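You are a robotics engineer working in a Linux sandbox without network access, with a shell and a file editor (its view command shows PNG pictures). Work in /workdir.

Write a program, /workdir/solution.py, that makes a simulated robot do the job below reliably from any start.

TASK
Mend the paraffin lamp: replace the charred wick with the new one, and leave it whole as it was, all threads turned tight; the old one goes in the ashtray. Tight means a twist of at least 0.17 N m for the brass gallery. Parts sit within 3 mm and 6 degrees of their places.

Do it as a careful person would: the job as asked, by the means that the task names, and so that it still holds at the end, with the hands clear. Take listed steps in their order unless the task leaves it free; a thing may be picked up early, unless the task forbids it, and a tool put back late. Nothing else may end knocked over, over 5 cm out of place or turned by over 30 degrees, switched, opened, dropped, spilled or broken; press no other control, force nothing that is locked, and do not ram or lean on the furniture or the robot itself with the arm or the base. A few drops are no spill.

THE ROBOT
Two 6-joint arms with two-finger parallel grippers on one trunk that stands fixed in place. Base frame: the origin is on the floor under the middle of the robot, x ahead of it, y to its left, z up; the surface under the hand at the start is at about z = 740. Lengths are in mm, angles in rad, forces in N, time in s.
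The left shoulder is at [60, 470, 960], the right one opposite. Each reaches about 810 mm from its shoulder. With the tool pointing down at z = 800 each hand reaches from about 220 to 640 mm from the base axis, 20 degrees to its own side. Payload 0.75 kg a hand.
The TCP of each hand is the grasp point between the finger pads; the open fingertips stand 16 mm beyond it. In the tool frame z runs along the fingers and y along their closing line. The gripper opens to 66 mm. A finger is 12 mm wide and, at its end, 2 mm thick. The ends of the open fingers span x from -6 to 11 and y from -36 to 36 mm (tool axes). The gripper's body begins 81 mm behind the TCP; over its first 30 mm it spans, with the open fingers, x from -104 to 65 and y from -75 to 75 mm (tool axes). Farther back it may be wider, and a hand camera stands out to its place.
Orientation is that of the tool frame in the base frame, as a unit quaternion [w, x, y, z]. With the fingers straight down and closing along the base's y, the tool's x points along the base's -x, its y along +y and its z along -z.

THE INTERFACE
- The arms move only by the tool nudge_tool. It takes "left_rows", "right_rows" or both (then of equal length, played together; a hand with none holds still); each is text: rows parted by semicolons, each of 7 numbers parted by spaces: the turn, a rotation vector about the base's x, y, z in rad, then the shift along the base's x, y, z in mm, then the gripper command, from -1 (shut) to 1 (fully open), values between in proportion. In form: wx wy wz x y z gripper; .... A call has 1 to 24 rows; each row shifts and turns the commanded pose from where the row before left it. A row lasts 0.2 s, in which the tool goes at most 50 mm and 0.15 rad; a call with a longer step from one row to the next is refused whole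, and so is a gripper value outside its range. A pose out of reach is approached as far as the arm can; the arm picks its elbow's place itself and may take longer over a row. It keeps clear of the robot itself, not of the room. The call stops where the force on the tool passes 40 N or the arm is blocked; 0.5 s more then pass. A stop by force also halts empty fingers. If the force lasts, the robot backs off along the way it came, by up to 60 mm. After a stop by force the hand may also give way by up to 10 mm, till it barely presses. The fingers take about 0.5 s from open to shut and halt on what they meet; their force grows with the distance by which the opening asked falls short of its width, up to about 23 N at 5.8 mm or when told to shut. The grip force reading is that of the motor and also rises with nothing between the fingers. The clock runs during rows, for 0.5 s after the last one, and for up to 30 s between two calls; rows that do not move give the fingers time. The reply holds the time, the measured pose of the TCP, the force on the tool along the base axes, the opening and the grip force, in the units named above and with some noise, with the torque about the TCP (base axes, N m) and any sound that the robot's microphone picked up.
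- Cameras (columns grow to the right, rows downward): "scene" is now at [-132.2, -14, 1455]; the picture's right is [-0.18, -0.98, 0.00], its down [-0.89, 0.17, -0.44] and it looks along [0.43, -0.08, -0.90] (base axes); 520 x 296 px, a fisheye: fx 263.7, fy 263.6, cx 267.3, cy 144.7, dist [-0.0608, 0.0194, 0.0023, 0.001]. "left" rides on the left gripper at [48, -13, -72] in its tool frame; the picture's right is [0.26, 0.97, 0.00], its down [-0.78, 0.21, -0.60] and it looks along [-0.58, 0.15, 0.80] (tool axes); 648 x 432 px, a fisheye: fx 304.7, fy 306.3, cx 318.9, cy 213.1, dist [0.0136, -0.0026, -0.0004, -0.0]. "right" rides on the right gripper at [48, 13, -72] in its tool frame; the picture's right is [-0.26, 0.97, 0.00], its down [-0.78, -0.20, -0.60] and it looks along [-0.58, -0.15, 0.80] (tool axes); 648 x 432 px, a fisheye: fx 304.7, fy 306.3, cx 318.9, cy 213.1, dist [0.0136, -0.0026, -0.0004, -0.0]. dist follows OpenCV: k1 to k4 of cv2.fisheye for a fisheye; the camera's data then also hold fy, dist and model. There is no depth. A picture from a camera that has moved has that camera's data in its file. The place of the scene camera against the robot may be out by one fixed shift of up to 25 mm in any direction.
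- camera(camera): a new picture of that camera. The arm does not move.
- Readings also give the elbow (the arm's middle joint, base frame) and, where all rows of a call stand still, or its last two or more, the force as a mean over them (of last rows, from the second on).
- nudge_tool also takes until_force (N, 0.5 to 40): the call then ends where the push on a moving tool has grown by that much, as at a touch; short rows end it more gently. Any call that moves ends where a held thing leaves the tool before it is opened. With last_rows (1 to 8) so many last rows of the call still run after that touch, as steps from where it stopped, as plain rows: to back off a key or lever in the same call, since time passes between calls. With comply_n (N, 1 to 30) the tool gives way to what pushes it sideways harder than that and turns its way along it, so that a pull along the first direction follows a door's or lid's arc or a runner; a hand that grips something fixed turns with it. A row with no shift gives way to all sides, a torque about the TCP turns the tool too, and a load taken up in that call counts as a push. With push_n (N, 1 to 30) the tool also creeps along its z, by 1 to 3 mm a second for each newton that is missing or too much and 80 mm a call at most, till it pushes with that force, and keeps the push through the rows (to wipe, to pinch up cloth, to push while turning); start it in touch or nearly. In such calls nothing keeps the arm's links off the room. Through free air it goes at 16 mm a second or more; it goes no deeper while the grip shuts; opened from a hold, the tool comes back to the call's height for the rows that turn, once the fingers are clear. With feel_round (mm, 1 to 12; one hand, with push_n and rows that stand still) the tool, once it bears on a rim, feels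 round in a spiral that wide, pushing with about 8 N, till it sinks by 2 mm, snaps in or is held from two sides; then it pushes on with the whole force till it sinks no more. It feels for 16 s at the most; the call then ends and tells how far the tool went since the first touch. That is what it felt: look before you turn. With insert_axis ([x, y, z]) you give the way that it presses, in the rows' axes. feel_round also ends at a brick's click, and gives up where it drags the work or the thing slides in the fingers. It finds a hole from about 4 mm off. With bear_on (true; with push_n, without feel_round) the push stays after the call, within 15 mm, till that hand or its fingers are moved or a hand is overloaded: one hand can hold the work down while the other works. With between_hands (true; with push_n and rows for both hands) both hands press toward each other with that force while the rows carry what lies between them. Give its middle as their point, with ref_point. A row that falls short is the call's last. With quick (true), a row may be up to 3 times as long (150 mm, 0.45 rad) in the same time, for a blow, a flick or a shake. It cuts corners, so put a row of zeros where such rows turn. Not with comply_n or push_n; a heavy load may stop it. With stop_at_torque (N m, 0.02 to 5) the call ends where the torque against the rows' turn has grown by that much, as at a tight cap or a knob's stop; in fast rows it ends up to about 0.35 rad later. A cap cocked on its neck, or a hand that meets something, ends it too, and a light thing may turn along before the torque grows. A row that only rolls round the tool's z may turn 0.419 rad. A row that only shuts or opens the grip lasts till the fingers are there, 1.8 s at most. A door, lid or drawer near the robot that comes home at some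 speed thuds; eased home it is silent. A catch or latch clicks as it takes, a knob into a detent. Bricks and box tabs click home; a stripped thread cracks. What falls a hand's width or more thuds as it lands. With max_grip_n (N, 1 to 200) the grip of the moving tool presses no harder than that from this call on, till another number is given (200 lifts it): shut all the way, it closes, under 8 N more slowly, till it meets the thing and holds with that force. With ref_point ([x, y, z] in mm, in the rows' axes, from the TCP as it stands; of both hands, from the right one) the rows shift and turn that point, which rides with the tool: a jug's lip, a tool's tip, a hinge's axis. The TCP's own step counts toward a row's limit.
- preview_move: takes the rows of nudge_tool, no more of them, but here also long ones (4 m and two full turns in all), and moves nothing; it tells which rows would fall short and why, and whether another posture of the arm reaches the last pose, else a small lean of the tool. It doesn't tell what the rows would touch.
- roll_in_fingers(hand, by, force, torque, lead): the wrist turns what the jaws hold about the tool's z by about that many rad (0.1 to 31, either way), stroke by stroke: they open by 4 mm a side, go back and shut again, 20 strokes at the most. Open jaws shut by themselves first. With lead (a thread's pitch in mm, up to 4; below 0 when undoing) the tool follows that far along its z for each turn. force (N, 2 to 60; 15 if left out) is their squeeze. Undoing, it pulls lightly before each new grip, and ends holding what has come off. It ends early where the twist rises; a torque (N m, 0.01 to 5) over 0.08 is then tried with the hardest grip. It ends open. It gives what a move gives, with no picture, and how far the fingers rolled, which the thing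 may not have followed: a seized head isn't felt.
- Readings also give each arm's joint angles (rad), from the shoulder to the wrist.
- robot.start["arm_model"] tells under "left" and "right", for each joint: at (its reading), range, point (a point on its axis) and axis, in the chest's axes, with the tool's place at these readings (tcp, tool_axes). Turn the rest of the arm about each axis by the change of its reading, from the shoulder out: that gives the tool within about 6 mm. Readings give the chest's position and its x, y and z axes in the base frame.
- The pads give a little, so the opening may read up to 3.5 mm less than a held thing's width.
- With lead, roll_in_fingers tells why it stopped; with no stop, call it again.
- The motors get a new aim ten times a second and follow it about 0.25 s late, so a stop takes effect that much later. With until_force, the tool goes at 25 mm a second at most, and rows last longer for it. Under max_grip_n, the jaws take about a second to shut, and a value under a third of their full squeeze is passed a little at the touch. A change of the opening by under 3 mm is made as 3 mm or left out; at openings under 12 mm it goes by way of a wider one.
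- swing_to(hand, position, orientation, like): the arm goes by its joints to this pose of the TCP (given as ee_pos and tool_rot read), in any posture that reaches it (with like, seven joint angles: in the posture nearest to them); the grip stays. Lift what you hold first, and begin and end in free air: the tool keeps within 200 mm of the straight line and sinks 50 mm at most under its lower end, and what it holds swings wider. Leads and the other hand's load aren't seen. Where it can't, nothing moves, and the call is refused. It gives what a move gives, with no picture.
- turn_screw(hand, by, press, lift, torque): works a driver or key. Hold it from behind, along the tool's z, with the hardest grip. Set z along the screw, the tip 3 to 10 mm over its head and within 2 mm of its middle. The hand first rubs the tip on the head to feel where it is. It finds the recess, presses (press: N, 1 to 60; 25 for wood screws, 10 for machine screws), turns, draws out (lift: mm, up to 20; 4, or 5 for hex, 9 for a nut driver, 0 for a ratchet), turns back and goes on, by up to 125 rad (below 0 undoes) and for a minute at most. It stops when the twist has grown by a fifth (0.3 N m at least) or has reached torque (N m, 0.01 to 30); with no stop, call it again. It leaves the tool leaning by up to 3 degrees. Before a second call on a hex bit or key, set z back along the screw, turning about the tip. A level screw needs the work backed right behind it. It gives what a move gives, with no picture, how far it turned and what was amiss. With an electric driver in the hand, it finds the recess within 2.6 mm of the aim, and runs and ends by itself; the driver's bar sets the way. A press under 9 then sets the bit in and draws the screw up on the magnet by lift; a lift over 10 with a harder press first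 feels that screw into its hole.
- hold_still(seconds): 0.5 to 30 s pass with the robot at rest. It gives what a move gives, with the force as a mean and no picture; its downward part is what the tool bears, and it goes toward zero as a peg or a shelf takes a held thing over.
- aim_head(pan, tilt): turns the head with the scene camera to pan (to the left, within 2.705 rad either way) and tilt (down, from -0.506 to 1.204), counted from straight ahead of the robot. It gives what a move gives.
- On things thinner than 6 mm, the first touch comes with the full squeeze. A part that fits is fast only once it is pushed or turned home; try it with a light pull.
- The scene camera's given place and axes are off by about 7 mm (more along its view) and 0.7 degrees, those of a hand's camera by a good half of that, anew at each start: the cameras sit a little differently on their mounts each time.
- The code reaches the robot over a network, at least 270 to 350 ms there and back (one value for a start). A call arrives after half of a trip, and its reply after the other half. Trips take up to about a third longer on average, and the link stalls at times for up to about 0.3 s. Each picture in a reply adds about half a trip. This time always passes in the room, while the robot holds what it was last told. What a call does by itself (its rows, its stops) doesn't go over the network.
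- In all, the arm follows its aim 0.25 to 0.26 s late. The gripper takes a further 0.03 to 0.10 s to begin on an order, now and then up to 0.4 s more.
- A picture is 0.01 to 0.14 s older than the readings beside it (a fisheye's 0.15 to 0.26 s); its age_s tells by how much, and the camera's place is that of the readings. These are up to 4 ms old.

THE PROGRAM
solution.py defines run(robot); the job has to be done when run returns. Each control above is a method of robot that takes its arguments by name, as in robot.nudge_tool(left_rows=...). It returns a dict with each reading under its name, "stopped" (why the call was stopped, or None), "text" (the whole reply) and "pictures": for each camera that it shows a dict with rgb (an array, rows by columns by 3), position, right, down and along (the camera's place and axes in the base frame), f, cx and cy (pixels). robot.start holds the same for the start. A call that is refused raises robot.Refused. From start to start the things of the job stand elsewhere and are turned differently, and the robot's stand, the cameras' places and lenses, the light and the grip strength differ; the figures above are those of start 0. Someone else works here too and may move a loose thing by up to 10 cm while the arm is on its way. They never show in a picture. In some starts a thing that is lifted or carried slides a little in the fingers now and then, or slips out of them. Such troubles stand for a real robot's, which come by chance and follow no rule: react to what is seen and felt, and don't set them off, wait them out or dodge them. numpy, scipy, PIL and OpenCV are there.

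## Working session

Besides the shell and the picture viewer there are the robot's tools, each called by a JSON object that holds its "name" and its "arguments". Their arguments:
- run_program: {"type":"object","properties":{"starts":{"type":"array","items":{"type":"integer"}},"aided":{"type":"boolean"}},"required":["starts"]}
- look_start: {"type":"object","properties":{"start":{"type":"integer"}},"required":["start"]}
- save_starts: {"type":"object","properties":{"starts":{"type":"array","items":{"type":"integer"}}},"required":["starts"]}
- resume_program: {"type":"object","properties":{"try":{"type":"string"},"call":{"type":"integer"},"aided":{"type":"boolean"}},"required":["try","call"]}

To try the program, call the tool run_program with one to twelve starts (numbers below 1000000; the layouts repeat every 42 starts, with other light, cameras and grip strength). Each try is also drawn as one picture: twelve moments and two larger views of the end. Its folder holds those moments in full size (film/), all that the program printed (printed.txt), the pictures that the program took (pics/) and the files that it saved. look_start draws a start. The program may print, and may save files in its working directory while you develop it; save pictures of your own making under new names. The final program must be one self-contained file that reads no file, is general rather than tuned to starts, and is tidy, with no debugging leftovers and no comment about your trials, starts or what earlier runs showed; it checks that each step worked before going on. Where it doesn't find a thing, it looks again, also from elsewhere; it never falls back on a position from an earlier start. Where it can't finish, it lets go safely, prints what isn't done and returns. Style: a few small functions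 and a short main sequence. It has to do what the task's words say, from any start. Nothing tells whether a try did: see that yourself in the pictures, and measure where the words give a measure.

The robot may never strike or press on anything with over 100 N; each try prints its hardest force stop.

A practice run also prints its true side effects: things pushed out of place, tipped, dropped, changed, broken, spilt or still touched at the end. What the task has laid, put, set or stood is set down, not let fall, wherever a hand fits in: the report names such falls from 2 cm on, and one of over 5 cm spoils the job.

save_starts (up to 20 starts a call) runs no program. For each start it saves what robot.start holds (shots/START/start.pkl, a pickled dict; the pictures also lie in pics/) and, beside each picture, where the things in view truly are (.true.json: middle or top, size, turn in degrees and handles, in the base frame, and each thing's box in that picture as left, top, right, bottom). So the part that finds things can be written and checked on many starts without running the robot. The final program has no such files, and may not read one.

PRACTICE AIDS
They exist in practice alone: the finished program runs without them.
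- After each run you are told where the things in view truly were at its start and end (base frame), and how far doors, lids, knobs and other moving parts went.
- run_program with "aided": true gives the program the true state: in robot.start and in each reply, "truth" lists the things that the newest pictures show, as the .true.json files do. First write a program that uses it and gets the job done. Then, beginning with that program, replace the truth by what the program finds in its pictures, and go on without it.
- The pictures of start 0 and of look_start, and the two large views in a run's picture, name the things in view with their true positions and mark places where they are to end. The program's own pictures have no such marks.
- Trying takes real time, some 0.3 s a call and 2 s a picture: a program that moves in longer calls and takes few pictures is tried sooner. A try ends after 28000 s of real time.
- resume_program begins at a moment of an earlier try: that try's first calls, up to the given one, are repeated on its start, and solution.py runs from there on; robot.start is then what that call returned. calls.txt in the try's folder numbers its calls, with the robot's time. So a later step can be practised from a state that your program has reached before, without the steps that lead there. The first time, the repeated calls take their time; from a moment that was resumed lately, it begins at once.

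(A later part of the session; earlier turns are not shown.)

View /workdir/v/a.png

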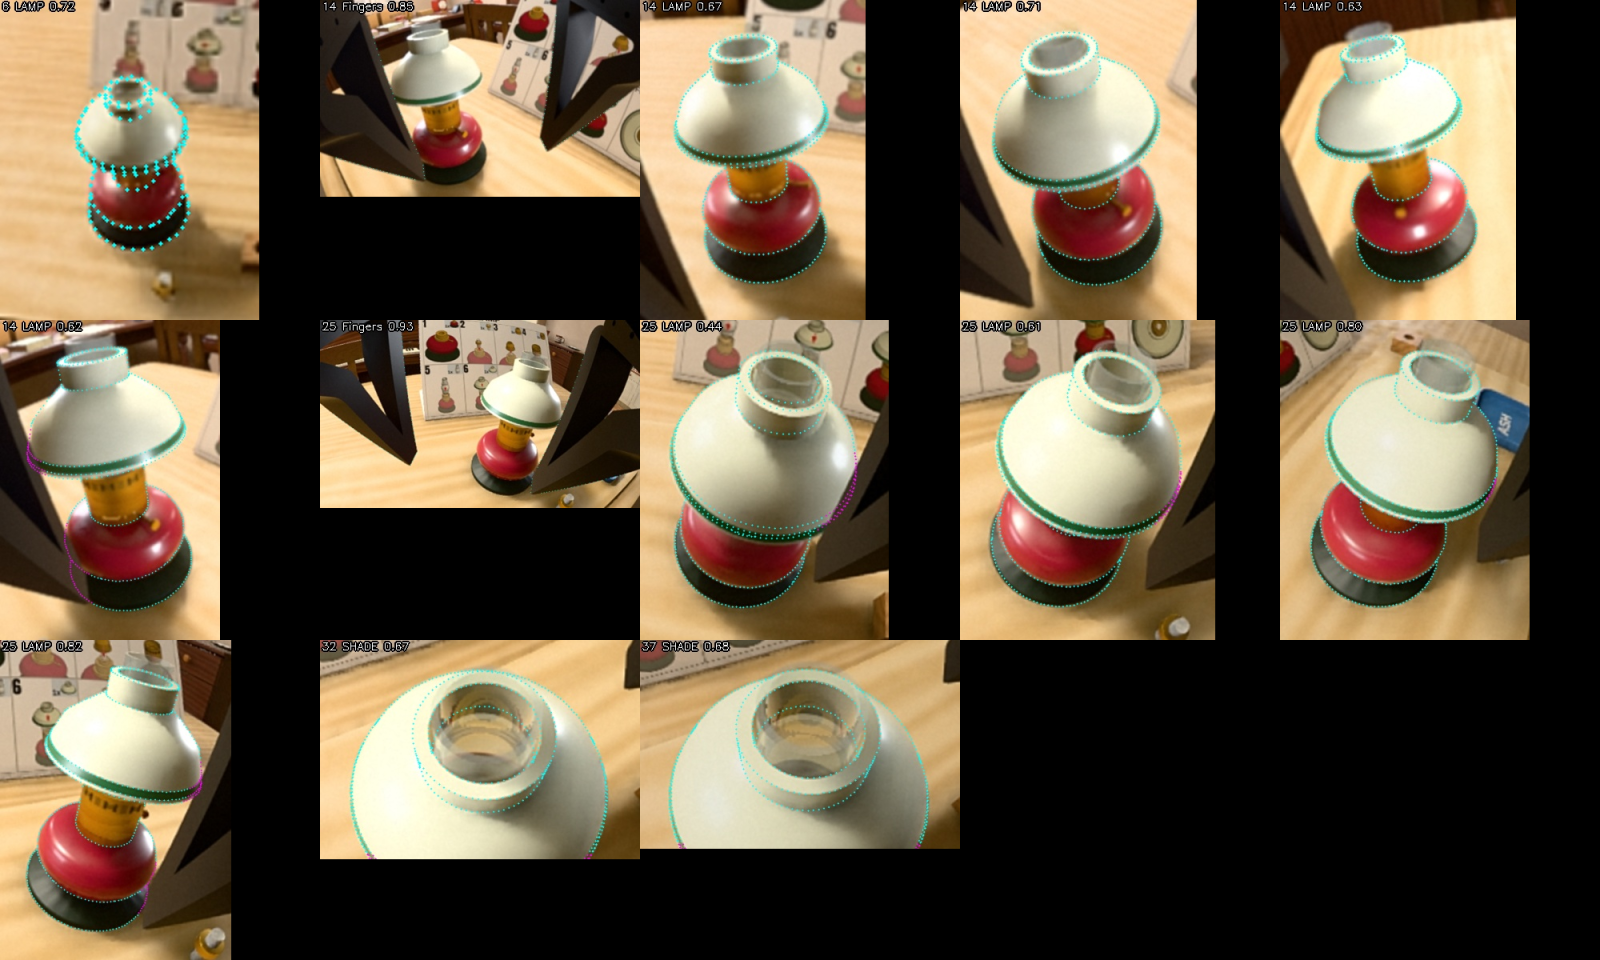

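```bash
cd /workdir; ls; cat mk.sh; wc -l src/*.py dev.py e4.py; cat src/a_geo.py
```

```text
ba.py
dev.py
e1.py
e2.py
e3.py
e4.py
fits.py
geo.py
lib0.py
mk.sh
mont.py
pf.py
pics
runs
sh.py
shots
solution.py
sor.py
src
start0
t1.py
t10.py
t2.py
t3.py
t4.py
t5.py
t6.py
t7.py
t8.py
t9.py
tab.py
v
#!/bin/bash
# mk.sh main.py : development build
cat src/a_geo.py src/b_see.py src/c_parts.py src/d_hand.py "$@" dev.py > solution.py
  155 src/a_geo.py
  131 src/b_see.py
    8 src/c_parts.py
  200 src/d_hand.py
   49 dev.py
   35 e4.py
  578 total
"""Mend a paraffin lamp: take it apart, exchange the wick and build it up again.

All parts are round, so each is found by fitting the outline of its profile to the edges in a
hand camera's picture.  The fixed font and the fingers serve to calibrate arms and cameras.
Lengths are in mm; poses are 4 x 4 matrices; a part's origin is the middle of its underside.
"""
import cv2
import numpy as np
from numpy.linalg import inv, norm
from scipy.optimize import least_squares
from scipy.spatial import ConvexHull
from scipy.spatial.transform import Rotation


class Trouble(Exception):
    """A step that could not be done."""


# ---------------------------------------------------------------- poses

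def pose(position=(0, 0, 0), turn=(0, 0, 0)):
    result = np.eye(4)
    result[:3, :3] = cv2.Rodrigues(np.array(turn, float))[0]
    result[:3, 3] = position
    return result


def frame(position, axes):
    """The pose with these three (nearly square) axes."""
    u, _, vt = np.linalg.svd(np.transpose(axes))
    result = pose(position)
    result[:3, :3] = u @ vt
    return result


def moved(start, step):
    """start, shifted by step[:3] and turned in place by step[3:], in base axes."""
    result = pose(turn=step[3:]) @ start
    result[:3, 3] = start[:3, 3] + step[:3]
    return result


def step_between(start, end):
    turn = Rotation.from_matrix(end[:3, :3] @ start[:3, :3].T).as_rotvec()
    return np.r_[end[:3, 3] - start[:3, 3], turn]


def raised(start, height):
    return pose((0, 0, height)) @ start


def carry(by, points):
    return points @ by[:3, :3].T + by[:3, 3]


def tilt_of(place):
    return np.degrees(np.arccos(np.clip(place[2, 2], -1, 1)))


def spread(across, up, tilt):
    """Covariance of a pose step, from its deviations in mm and degrees."""
    return np.diag(np.r_[across, across, up, np.radians([tilt] * 3)] ** 2)


def grid(reach, pitch, heights=(0,)):
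    line = np.arange(-(reach // pitch), reach // pitch + 1) * pitch
    points = np.stack(np.meshgrid(line, line, heights), -1).reshape(-1, 3).astype(float)
    return points[norm(points[:, :2], axis=1) <= reach]


# ---------------------------------------------------------------- shapes

class Round:
    """A body of revolution.  Its profile lists (radius, height, edge shows there) up the
    outside and down the inside."""

    def __init__(self, *profile, clear=False):
        self.profile, self.clear = np.array(profile, float), clear
        self.radius, self.height = self.profile[:, :2].max(0)
        filled = np.zeros((int(self.height * 4) + 17, int(self.radius * 4) + 9), np.uint8)
        cv2.fillPoly(filled, [np.round((self.profile[:, :2] + (0, 2)) * 4).astype(np.int32)], 1)
        self.filled = cv2.erode(filled, np.ones((4, 4)), borderType=cv2.BORDER_REPLICATE) > 0

    def hides(self, points, eye):
        """Which of the points the body hides from the eye."""
        if self.clear:
            return np.zeros(len(points), bool)
        length = norm(eye - points, axis=1, keepdims=True)
        way = (eye - points) / length
        size = np.hypot(self.radius, self.height / 2)
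        nearest = (((0, 0, self.height / 2) - points) * way).sum(1, keepdims=True)
        along = np.clip(nearest + np.arange(-size, size, 0.7), 1.0, length)
        x, y, z = np.moveaxis(points[:, None] + way[:, None] * along[..., None], -1, 0)
        row = np.clip(z * 4 + 8.5, 0, self.filled.shape[0] - 1).astype(int)
        column = np.clip(np.hypot(x, y) * 4 + 0.5, 0, self.filled.shape[1] - 1).astype(int)
        return self.filled[row, column].any(1)

    def outline(self, eye, pitch):
        """Points and directions of the rims and contours that the eye sees."""
        corners = self.profile[:, :2]
        sides = np.roll(corners, -1, 0) - corners
        lengths = norm(sides, axis=1)
        sides = sides / lengths[:, None]
        away, bearing = np.hypot(eye[0], eye[1]) + 1e-6, np.arctan2(eye[1], eye[0])
        rows = []
        for i, (r, z, shows) in enumerate(self.profile):
            angles = np.linspace(0, 2 * np.pi, int(2 * np.pi * r / pitch), endpoint=False)
            before, after = (dz * (away * np.cos(angles) - r) > dr * (eye[2] - z)
                             for dr, dz in (sides[i - 1], sides[i]))
            seen = (before != after) | (shows > 0) & (before | after | self.clear)
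            rows += [(r, z, a, 0, 0, 1) for a in angles[seen]]
            dr, dz = sides[i]
            if abs(dz) > 1e-3 and r + abs(dr) > 0 and abs(r + dr * (eye[2] - z) / dz) < away:
                angle = np.arccos((r + dr * (eye[2] - z) / dz) / away)
                count = int(lengths[i] / pitch + 0.6)
                rows += [(r + dr * s, z + dz * s, a, dr, dz, 0) for a in (-angle, angle)
                         for s in (np.arange(count) + 0.5) * lengths[i] / max(count, 1)]
        r, z, angle, dr, dz, rim = np.reshape(rows, (-1, 6)).T
        c, s = np.cos(angle + bearing), np.sin(angle + bearing)
        points, ways = np.c_[r * c, r * s, z], np.c_[dr * c - rim * s, dr * s + rim * c, dz]
        seen = ~self.hides(points, eye)
        return points[seen], ways[seen]


class Fingers:
    """The two fingers at some opening, in the tool frame."""
    EDGES = np.array([[(-26.2, 6.9, -52), (-1.4, 0, 15.5)], [(-1.4, 0, 15.5), (8.5, 0.1, 15.5)],
                      [(8.2, 2, 15.5), (17.9, 23.3, -33)]])
    BLADE = ConvexHull(np.r_[EDGES.reshape(-1, 3), [(22, 6, -42), (-26, 30, -52), (22, 28, -42)]])
    ROOT = ConvexHull([(x, y, z) for y in (6, 33) for x, z in
                       ((-27, -52), (19, -36), (29, -49), (29, -58), (22, -90), (-22, -90))])

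    def __init__(self, opening):
        self.gap = np.array([0, opening / 2, 0])

    def hides(self, points, eye):
        hidden = np.zeros(len(points), bool)
        for mirror in ((1, 1, 1), (1, -1, 1)):
            for planes in (self.BLADE.equations, self.ROOT.equations):
                a, b = ((p * mirror - self.gap) @ planes[:, :3].T + planes[:, 3] - 1.2
                        for p in (points, eye))
                cross = a / np.where(a == b, 1e-9, a - b)
                enter = np.where(b < a, cross, 0).max(1).clip(0)
                hidden |= enter < np.where(b >= a, cross, 1).min(1).clip(None, 1)
        return hidden

    def outline(self, eye, pitch):
        points, ways = [], []
        for mirror in ((1, 1, 1), (1, -1, 1)):
            for (a, b), count in zip((self.EDGES + self.gap) * mirror, (24, 5, 24)):
                points += [a + (b - a) * s for s in np.linspace(0.1, 0.9, count)]
                ways += [(b - a) / norm(b - a)] * count
        return np.array(points), np.array(ways)
```

```bash
cd /workdir; cat src/b_see.py; cat src/c_parts.py
```

```text
# ---------------------------------------------------------------- seeing

class View:
    """A fisheye picture, the camera's pose, and the (shape, pose) pairs that block its sight."""

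    def __init__(self, picture, camera=None, screens=()):
        axes = [picture[k] for k in ("right", "down", "along")]
        self.camera = frame(picture["position"], axes) if camera is None else camera
        self.screens = list(screens)
        self.focal = np.array([picture["f"], picture["fy"]])
        self.centre = np.array([picture["cx"], picture["cy"]])
        self.lens = np.r_[np.array(picture["dist"])[::-1], 1]
        self.rgb = np.asarray(picture["rgb"], np.float32)
        red, green, blue = np.moveaxis(16 * np.sqrt(self.rgb + 4), -1, 0)
        tones = [(red + green + blue) / 3, red - green, (red + green - 2 * blue) / 1.7]
        self.tones = cv2.GaussianBlur(np.dstack(tones), (0, 0), 0.8)
        self.size = np.array(self.rgb.shape[1::-1])

    def project(self, points):
        x, y, z = np.moveaxis(carry(inv(self.camera), points), -1, 0)
        off = np.hypot(x, y) + 1e-9
        angle = np.arctan2(off, z)
        scale = angle * np.polyval(self.lens, angle ** 2) / off
        return np.stack([x * scale, y * scale], -1) * self.focal + self.centre

    def shows(self, points):
        """Which points lie in the picture and behind no screen."""
        pixels = self.project(points)
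        seen = ((pixels > 4) & (pixels < self.size - 5)).all(1)
        seen &= norm(pixels - self.centre, axis=1) < 1.08 * self.focal[0]
        for shape, place in self.screens:
            seen &= ~shape.hides(carry(inv(place), points), (inv(place) @ self.camera)[:3, 3])
        return seen

    def outline(self, shape, place, pixel_pitch):
        """The shape's outline in the base frame: its points, and each a little farther on."""
        eye = (inv(place) @ self.camera)[:3, 3]
        distance = norm(eye - (0, 0, getattr(shape, "height", 0) / 2))
        points, ways = shape.outline(eye, pixel_pitch * distance / self.focal[0])
        return carry(place, points), carry(place, points + 0.1 * ways)

    def normals(self, points, onward):
        pixels = self.project(points)
        way = self.project(onward) - pixels
        return pixels, way[..., ::-1] * (1, -1) / (norm(way, axis=-1, keepdims=True) + 1e-12)

    def edges(self, pixels, normals, window):
        """Offset along the normal and strength of the likeliest edge at each pixel."""
        offsets = np.arange(-2 * window - 1.5, 2 * window + 1.6, 0.5)
        lines = pixels[:, None] + normals[:, None] * offsets[:, None]
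        aside = (normals[:, ::-1] * (1, -1))[:, None]
        tones = sum(cv2.remap(self.tones, (lines + k * aside).astype(np.float32), None,
                              cv2.INTER_LINEAR, borderMode=cv2.BORDER_REPLICATE)
                    for k in (-1.2, 0, 1.2)) / 3
        slope = norm(tones[:, 2:] - tones[:, :-2], axis=2)
        low, middle, high = slope[:, :-2], slope[:, 1:-1], slope[:, 2:]
        merit = ((middle >= low) & (middle > high)) * np.sqrt(middle)
        merit *= np.exp(-0.5 * (offsets[2:-2] / window) ** 2)
        best = np.arange(len(pixels)), merit.argmax(1)
        shift = 0.25 * (low - high)[best] / np.minimum((low - 2 * middle + high)[best], -1e-6)
        found = merit[best] > 0
        return offsets[2:-2][best[1]] + found * shift, found * middle[best]

    def edge_maps(self, blur):
        """How much of an edge there is near each pixel, for eight directions."""
        gx, gy = (cv2.Sobel(self.tones, cv2.CV_32F, *d, scale=1 / 8) for d in ((1, 0), (0, 1)))
        slopes = np.array([norm(gx * np.cos(a) + gy * np.sin(a), axis=2)
                           for a in np.arange(8) * np.pi / 8], np.float32)
        slopes = np.maximum(slopes - np.roll(slopes, 4, 0), 0)
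        maps = slopes / (slopes + 5)
        return np.array([cv2.GaussianBlur(m, (0, 0), blur)
                         - 0.7 * cv2.GaussianBlur(m, (0, 0), 3 * blur + 3) for m in maps])


class Fit:
    """A shape's pose fitted to the edges in one or more views, from a guess with a covariance.
    support is the share of its visible outline that lies on edges."""

    def __init__(self, views, shape, guess, doubt, start=None, window=4.0):
        self.place, prior = guess if start is None else start, inv(doubt)
        for width in np.r_[np.geomspace(window, 1.0, 8), 1.0, 1.0]:
            rows = [self.measure(view, shape, width) for view in views]
            slopes, offsets, strengths = (np.concatenate(column) for column in zip(*rows))
            weights = np.clip(strengths / 8, 0, 1) ** 2 / (1 + (2 * offsets / width) ** 2) ** 2
            weights /= width ** 2
            self.information = slopes.T @ (slopes * weights[:, None])
            pull = slopes.T @ (weights * offsets) - prior @ step_between(guess, self.place)
            self.place = moved(self.place, np.linalg.solve(self.information + prior, pull))
        self.count = len(offsets)
        hits = np.clip((strengths - 2) / 4, 0, 1) * np.exp(-(offsets / 0.9) ** 2)
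        self.support = hits.sum() / max(self.count, 40)

    def measure(self, view, shape, width):
        points, onward = view.outline(shape, self.place, 3.0)
        seen = view.shows(points)
        if not seen.any():
            return np.zeros((0, 6)), np.zeros(0), np.zeros(0)
        points = points[seen]
        pixels, normals = view.normals(points, onward[seen])
        slope = np.stack([((view.project(points + 0.01 * axis) - pixels) * normals).sum(1) / 0.01
                          for axis in np.eye(3)], 1)
        slopes = np.c_[slope, np.cross(points - self.place[:3, 3], slope)]
        return (slopes, *view.edges(pixels, normals, width))


def search(views, shape, guess, shifts, doubt, blur=1.5, tries=4):
    """The best fit from among the likeliest of these shifts of the guess."""
    scores = np.zeros(len(shifts))
    cells = np.unique(np.round(shifts[:, :2] / 40), axis=0, return_inverse=True)[1].ravel()
    for view in views:
        maps = view.edge_maps(blur)
        for cell in range(cells.max() + 1):
            near = shifts[cells == cell]
            points, onward = view.outline(shape, pose(near.mean(0)) @ guess, 4.0)
            seen = view.shows(points)
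            offsets = (near - near.mean(0))[:, None]
            pixels, normals = view.normals(points[seen] + offsets, onward[seen] + offsets)
            column, row = np.moveaxis(np.clip(pixels + 0.5, 0, view.size - 1).astype(int), -1, 0)
            turn = np.round(np.arctan2(normals[..., 1], normals[..., 0]) * 8 / np.pi).astype(int)
            scores[cells == cell] += (maps[turn % 8, row, column].sum(1)
                                      / max(seen.sum(), 0.7 * len(seen), 1))
    fits = []
    apart = 2.5 * blur * norm(guess[:3, 3] - views[0].camera[:3, 3]) / views[0].focal[0]
    for _ in range(tries):
        best = shifts[scores.argmax()]
        start = pose(best) @ guess
        fits.append(Fit(views, shape, start, doubt, window=2 * blur))
        scores[norm(shifts - best, axis=1) < apart] = -np.inf
    return max(fits, key=lambda fit: fit.support)


BOWL = [(0, 0, 0), (60, 0, 0), (60, 6, 0), (25, 14, 0), (35, 18, 0), (42, 22.3, 0), (48.7, 26.7, 0),
        (51.4, 30.6, 0), (54.4, 36.6, 0), (54.3, 45.5, 0), (51.6, 52, 0), (47.8, 58.6, 0),
        (43.5, 61.8, 0), (34.8, 65.4, 0), (25.4, 67.6, 1)]
SHADE_OUT = [(60, 0, 0), (59.3, 2.5, 1), (57.4, 7.2, 1), (50.7, 21.8, 0), (40.3, 31, 0), (23.6, 43.7, 1),
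             (23.6, 60.7, 1), (18.4, 60.7, 1)]
LAMP = Round(*BOWL, (25.7, 112.4, 0), (0.1, 112.4, 0), (0.1, 135.5, 0),
             *[(r, z + 135.5, e) for r, z, e in SHADE_OUT], (18.4, 150, 0), (0, 150, 0))
SHADE = Round(*SHADE_OUT, (18.4, 44, 0), (38, 28, 0), (48, 20, 0), (57, 0, 0))
```

```bash
cd /workdir; cat src/d_hand.py; cat dev.py; cat e4.py
```

```text
# ---------------------------------------------------------------- the hands

BOARD = 749.0                               # top of the lamp board
JOINTS = [0, 1, 3, 4, 5, 6]                 # the readings that belong to real joints
SLACK = np.array([5.2, 10, 8.3, 2.5, 2, 5.8]) / 1000    # how far each joint trails its command
TIP = np.array([3.0, 0, 15.5])              # between the fingertips, in the tool frame
MOUNTS = {side: frame((48.2, -13 * s, -72.4), [(0.2555 * s, 0.9668, 0), (-0.7757, 0.2055 * s, -0.597),
                                              (-0.577, 0.152 * s, 0.802)])
          for side, s in (("left", 1), ("right", -1))}


class Hand:
    """An arm with its gripper and camera.  It calibrates itself from what it sees of the lamp."""

    def __init__(self, robot, side):
        self.robot, self.side = robot, side
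        model, chest = robot.start["arm_model"][side], robot.start["chest position"]
        self.zero = np.array(model["at"])[JOINTS]
        self.points = np.array(model["point"])[JOINTS] + chest
        self.axes = np.array(model["axis"])[JOINTS]
        self.axes /= norm(self.axes, axis=1, keepdims=True)
        self.end = frame(np.add(model["tcp"], chest), model["tool_axes"])
        self.offsets, self.mount, self.lamp = np.zeros(6), MOUNTS[side], None
        self.sightings, self.finger_fit = [], None
        self.grip, self.load, self.hold = 1.0, None, None
        self.read(robot.start)

    def read(self, reply):
        self.reply = reply
        self.joints = np.array(reply[self.side + "_joint angles"])[JOINTS]
        self.opening = reply[self.side + "_grip_width"]
        return reply

    def chain(self, joints):
        """The tool's pose at these angles, and its derivative by them."""
        link, lines = np.eye(4), []
        for point, axis, angle in zip(self.points, self.axes, joints - self.zero):
            lines.append((carry(link, point), link[:3, :3] @ axis))
            link = link @ pose(point, axis * angle) @ pose(-point)
        tool = link @ self.end
        points, axes = np.swapaxes(lines, 0, 1)
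        return tool, np.c_[np.cross(axes, tool[:3, 3] - points), axes].T

    @property
    def tool(self):
        return self.chain(self.joints + self.offsets)[0]

    def solve(self, target, joints):
        """The readings, near the given ones, at which the tool is truly at the target."""
        for _ in range(30):
            tool, slope = self.chain(joints + self.offsets)
            step = np.linalg.solve(slope, step_between(tool, target))
            joints = joints + step / max(1, np.abs(step).max() / 0.3)
            if np.abs(step).max() < 1e-5:
                return joints
        raise Trouble(f"the {self.side} hand can't reach {target[:3, 3].round()}")

    def reaches(self, target):
        return norm(carry(target, np.array([0, 0, -200])) - self.points[1]) < 596

    def bearing(self, point):
        return np.arctan2(*(np.array(point[:2]) - self.points[1, :2])[::-1])

    def aim(self, tip, lean=0.0, bearing=None):
        """The tool pose with the fingertips at tip, pointing down and lean degrees outward."""
        bearing = self.bearing(tip) if bearing is None else bearing
        return (pose(tip, (0, 0, bearing)) @ pose(turn=(0, np.pi - np.radians(lean), 0))
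                @ pose(-TIP))

    def play(self, steps, **options):
        rows = [" ".join(f"{v:.5f}" for v in (*step[3:], *step[:3], self.grip)) for step in steps]
        for first in range(0, len(rows), 24):
            options[self.side + "_rows"] = ";".join(rows[first:first + 24])
            if self.read(self.robot.nudge_tool(**options))["stopped"]:
                break

    def steer(self, commands, **options):
        """Lead the commanded pose through these joint angles, from the present ones."""
        poses = [self.chain(joints)[0] for joints in (self.joints, *commands)]
        self.play([step_between(a, b) for a, b in zip(poses, poses[1:])], **options)

    def glide(self, target, speed, **options):
        """One straight move; each joint's slack is taken up for it and let go after it."""
        start, path = self.tool, [self.joints]
        step = step_between(start, target)
        count = int(max(norm(step[:3]) / (0.2 * speed), norm(step[3:]) / 0.08)) + 1
        for s in np.arange(1, count + 1) / count:
            path.append(self.solve(moved(start, step * s * s * (3 - 2 * s)), path[-1]))
        path = np.array(path)
        driven = np.ptp(path, axis=0) > (0.001, 0.001, 0.001, 0.002, 0.002, 0.003)
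        leads = np.sign(np.diff(path, axis=0)) * SLACK
        commands = self.joints + driven * (path[1:] + leads - self.joints)
        self.steer([*commands, commands[-1], commands[-1], commands[-1] - driven * leads[-1]],
                   **options)

    def miss(self, target):
        """How far the fingers, or what they carry, are from where the target puts them."""
        point = TIP if self.load is None else self.hold[:3, 3]
        return norm(carry(self.tool, point) - carry(target, point))

    def move(self, target, speed=120, within=3.0):
        self.glide(target, speed)
        for _ in range(5):
            if self.miss(target) > within:
                self.glide(target, min(speed, 25))

        self.grip = float(np.clip(opening / 33 - 1, -1, 1))
        self.play([np.zeros(6)] * 4)

    def look(self):
        picture = self.robot.camera(camera=self.side)["pictures"][self.side]
        return self.view(picture, self.joints)

    def view(self, picture, joints):
        tool = self.chain(joints + self.offsets)[0]
        view = View(picture, tool @ self.mount, [(Fingers(self.opening), tool)])
        view.picture, view.joints = picture, joints
        return view

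    def note_lamp(self, view, fit):
        """Add a sighting of the lamp and work out joint offsets, camera mount and lamp anew."""
        lever = fit.place[:3, 3] - view.camera[:3, 3]
        play = np.r_[np.c_[np.eye(3), np.cross(np.eye(3), lever).T], np.eye(6)[3:5]]
        doubt = inv(fit.information[:5, :5] + 1e-6 * np.eye(5)) + play @ spread(0.7, 0.7, 0.15) @ play.T
        self.sightings.append((view.joints, inv(view.camera) @ fit.place,
                               np.linalg.cholesky(inv(doubt)).T))
        start = np.r_[self.offsets, step_between(MOUNTS[self.side], self.mount), self.lamp[:3, 3]]
        best = least_squares(self.misfit, start, x_scale="jac", loss="soft_l1", f_scale=2).x
        self.offsets, self.lamp = best[:6], pose(best[12:])
        self.mount = moved(MOUNTS[self.side], best[6:12])

    def misfit(self, values):
        offsets, shift, lamp = values[:6], values[6:12], values[12:]
        mount, first = moved(MOUNTS[self.side], shift), self.sightings[0][0]
        fingers, weight = self.finger_fit
        drift = self.chain(first + offsets)[0] - self.chain(first)[0]
        errors = [offsets / np.radians([3, 1.5, 1.5, 4, 4, 2]), drift[:3, 3] / 6,
                  shift[3:] / np.radians(0.3), [(lamp[2] - BOARD) / 2],
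                  weight @ step_between(pose(), mount @ fingers)]
        for joints, seen, weight in self.sightings:
            place = self.chain(joints + offsets)[0] @ mount @ seen
            errors.append(weight @ np.r_[place[:3, 3] - lamp, -place[1, 2], place[0, 2]])
        return np.concatenate(errors)

    def find_fingers(self, pictures):
        """Find where the camera sits, from the outline of the open fingers."""
        views = [View(picture, MOUNTS[self.side]) for picture in pictures]
        fit = search(views, Fingers(self.opening), pose(), grid(13, 1, np.arange(-13, 14, 1.5)),
                     spread(4, 4, 0.3), blur=2)
        if fit.support < 0.5:
            raise Trouble(f"the {self.side} camera doesn't show its fingers")
        doubt = inv(fit.information / len(views) + 1e-3 * np.eye(6)) + spread(0.2, 0.3, 0.1)
        self.finger_fit = inv(MOUNTS[self.side]) @ fit.place, np.linalg.cholesky(inv(doubt)).T
        self.mount = inv(self.finger_fit[0])


def rest(hand):
    """Take the hand up and out of the way."""
    side = np.sign(hand.points[1, 1])
    hand.move(raised(hand.tool, max(0, 1000 - hand.tool[2, 3])), within=15)
    hand.move(hand.aim((340, 430 * side, 1020)), within=15)


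def overview(robot, pan=0.1, tilt=0.87):
    robot.aim_head(pan=pan, tilt=tilt)
    return View(robot.camera(camera="scene")["pictures"]["scene"])


def find_lamp(robot):
    for pan, tilt in ((0.1, 0.87), (0.4, 0.8), (-0.2, 0.8)):
        view = overview(robot, pan, tilt)
        fit = search([view], LAMP, pose((450, 100, BOARD)), grid(300, 4), spread(20, 10, 1), tries=8)
        if fit.support > 0.45:
            return pose((*fit.place[:2, 3], BOARD))
    raise Trouble("the lamp isn't to be seen")


def calibrate(hand, lamp):
    """Look at the lamp from several sides."""
    shots, hand.lamp = [], lamp
    for turn, back, height, lean in ((0.6, 130, 240, 0), (0, 130, 240, 0), (-0.7, 130, 235, 5),
                                     (0, 180, 170, 15)):
        bearing = hand.bearing(lamp[:3, 3]) + turn * np.sign(hand.points[1, 1])
        targets = (hand.aim(lamp[:3, 3] + (-far * np.cos(bearing), -far * np.sin(bearing), height),
                            lean, bearing) for far in range(back, 500, 20))
        hand.move(next(t for t in targets if hand.reaches(raised(t, 20))), within=10)
        view = hand.look()
        shots.append((view.picture, view.joints))
    hand.find_fingers([picture for picture, _ in shots])
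    for shot in shots:
        view = hand.view(*shot)
        fit = search([view], LAMP, hand.lamp, grid(70, 4, np.arange(-20, 21, 10)),
                     spread(20, 20, 4), blur=3, tries=6)
        if fit.support > 0.5:
            hand.note_lamp(view, fit)
    if len(hand.sightings) < 3:
        raise Trouble(f"the {hand.side} hand doesn't see the lamp well enough")



# ======== development harness ========
import pickle as _pk, time as _time, traceback as _tb, sys as _sys
np.set_printoptions(precision=2,suppress=True,linewidth=200)
_LOG=[]; _N=[0]; _SHOTS=[]
class _Rec:
    def __init__(s,r): s._r=r; s.start=r.start; s.Refused=r.Refused; s.n=0; s.truth={}; _LOG.append(('start',{},r.start))
    def __getattr__(s,name):
        def f(**k):
            r=getattr(s._r,name)(**k); s.n+=1; _N[0]=s.n; _LOG.append((name,k,r))
            t=r.get('truth')
            if t:
                for x in (t['things'] if isinstance(t,dict) else t): s.truth[x['name']]=x
            extra=[l for l in r['text'].split('\n') if not l.startswith(('left_','right_','chest','head','t:','taken','left joints allow','right joints allow'))]
            if r.get('stopped') or extra: print('   [%d] %s stopped=%s %s'%(s.n,name,r.get('stopped'),extra))
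            return r
        return f
def _name(shape):
    for k,v in globals().items():
        if v is shape or getattr(v,'shape',None) is shape: return k
    return type(shape).__name__
def _overlay(view,shape,place,tag,s=2):
    im=cv2.resize(view.rgb.astype(np.uint8),None,fx=s,fy=s,interpolation=cv2.INTER_CUBIC)
    P,_=view.outline(shape,place,3.5); v=view.shows(P); U=view.project(P)
    for u,k in zip(U,v): cv2.circle(im,tuple(np.clip(np.round((u+.5)*s-.5),-999,9999).astype(int)),1,(0,255,255) if k else (255,0,255),-1)
    if len(U):
        a=np.clip(U.min(0)-25,0,view.size-30).astype(int)*s; b=np.clip(U.max(0)+25,30,view.size).astype(int)*s; im=im[a[1]:b[1],a[0]:b[0]]
    if view.size[0]>600: im=im[::-1,::-1]
    k=400/max(im.shape[:2]); im=cv2.resize(im,None,fx=k,fy=k,interpolation=cv2.INTER_AREA if k<1 else cv2.INTER_CUBIC)
    cv2.putText(im,tag,(2,12),0,.45,(0,0,0),3); cv2.putText(im,tag,(2,12),0,.45,(255,255,255),1); _SHOTS.append((tag,im))
_search=search
def search(views,shape,guess,*a,**k):
    t=_time.process_time(); f=_search(views,shape,guess,*a,**k); n=_name(shape)
    print('   [%d] fit %s at %s d=%s tilt %.1f sup %.2f n %d (%.1fs)'%(_N[0],n,f.place[:3,3],f.place[:3,3]-guess[:3,3],tilt_of(f.place),f.support,f.count,_time.process_time()-t))
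    _overlay(views[-1],shape,f.place,'%d %s %.2f'%(_N[0],n,f.support)); return f
def _state(h,tag=''):
    T=h.tool; r=h.reply
    print('[%d] %s %s tip %s z %s w %.1f gf %.1f F %s T %s'%(_N[0],tag,h.side,carry(T,TIP),T[:3,2],h.opening,r[h.side+'_grasp_force'],r[h.side+'_ft_force'],r[h.side+'_torque']))
def _cal(h): print('cal',h.side,'off',np.degrees(h.offsets),'mount',step_between(MOUNTS[h.side],h.mount)*[1,1,1,57.3,57.3,57.3],'lamp',h.lamp[:3,3],'n',len(h.sightings))
_run=run
def run(robot):
    try: _run(_Rec(robot))
    except Exception: _tb.print_exc(file=_sys.stdout); print('CRASH')
    finally:
        for name,k,r in _LOG:
            for p in r.get('pictures',{}).values():
                if 'rgb' in p and not getattr(robot,'replay',0): p['png']=cv2.imencode('.png',p.pop('rgb'))[1]
        if not getattr(robot,'replay',0): _pk.dump(_LOG,open('log.pkl','wb'))
        _pk.dump([(t,cv2.imencode('.jpg',im[:,:,::-1])[1]) for t,im in _SHOTS],open('shots.pkl','wb'))
def run(robot):
    L,R=Hand(robot,'left'),Hand(robot,'right')
    rest(L); R.read(L.reply); rest(R)
    lamp=find_lamp(robot)
    calibrate(R,lamp); _cal(R); rest(R)
    calibrate(L,lamp); _cal(L)
    c=L.lamp[:3,3]
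    L.move(L.aim(c+(-0,0,235),15,L.bearing(c))@pose((60,0,-10))); _state(L)
    rng=np.random.default_rng(0)
    for i in range(8):
        T=L.aim(c+(0,0,235)+rng.normal(0,[3,3,5]),15 if i%2 else 10); e=[]
        for k in range(4):
            L.glide(T,40 if k==0 else 25); e.append(step_between(T,L.tool)[:3])
        print(i,*e)
        if i<3:
            v=L.look(); f=search([v],SHADE,raised(L.lamp,135.5),grid(6,1.5),spread(3,3,.3))
    T=L.aim(c+(0,0,183),15); L.move(raised(T,40),within=.8); L.move(T,30,within=.8); _state(L,'down')
    v=L.look(); f=search([v],SHADE,raised(L.lamp,135.5),grid(6,1.5),spread(3,3,.3))
    L.set_grip(0); _state(L,'shut')
    v=L.look(); f=search([v],SHADE,raised(L.lamp,135.5),grid(6,1.5),spread(3,3,3))
    L.hold=inv(L.tool)@f.place; print(L.hold[:3,3],L.hold[:3,2])
    L.move(raised(T,85),40); _state(L,'up')
    v=L.look(); f=search([v],SHADE,L.tool@L.hold,grid(6,1.5),spread(3,3,3)); L.hold=inv(L.tool)@f.place; print(L.hold[:3,3],L.hold[:3,2])
    P=L.aim(c+(20,310,183-135.5),15)
    L.move(raised(P,220)); L.move(raised(P,15)); _state(L,'over')
    v=L.look(); f=search([v],SHADE,L.tool@L.hold,grid(6,1.5),spread(3,3,3)); L.hold=inv(L.tool)@f.place; print(L.hold[:3,3],L.hold[:3,2])
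    L.glide(raised(P,-5),15); _state(L,'set')
    v=L.look(); f=search([v],SHADE,L.tool@L.hold,grid(6,1.5),spread(3,3,3))
    L.set_grip(66); _state(L,'open'); L.move(raised(P,60),40)
    v=L.look(); f=search([v],SHADE,f.place,grid(6,1.5),spread(3,3,3))
    L.move(raised(P,200))
    out=[]
    for turn,back,height,lean in((-.7,130,180,10),(-.7,130,120,30),(0,130,120,30),(0,130,180,10),(0,60,230,0),(0,0,235,10)):
        b=L.bearing(c)+turn; L.move(L.aim(c+(-back*np.cos(b),-back*np.sin(b),height),lean,b)); v=L.look(); out.append((v.picture.copy(),v.camera,L.tool,L.opening))
    _pk.dump((L.lamp,out),open('views.pkl','wb'))
```

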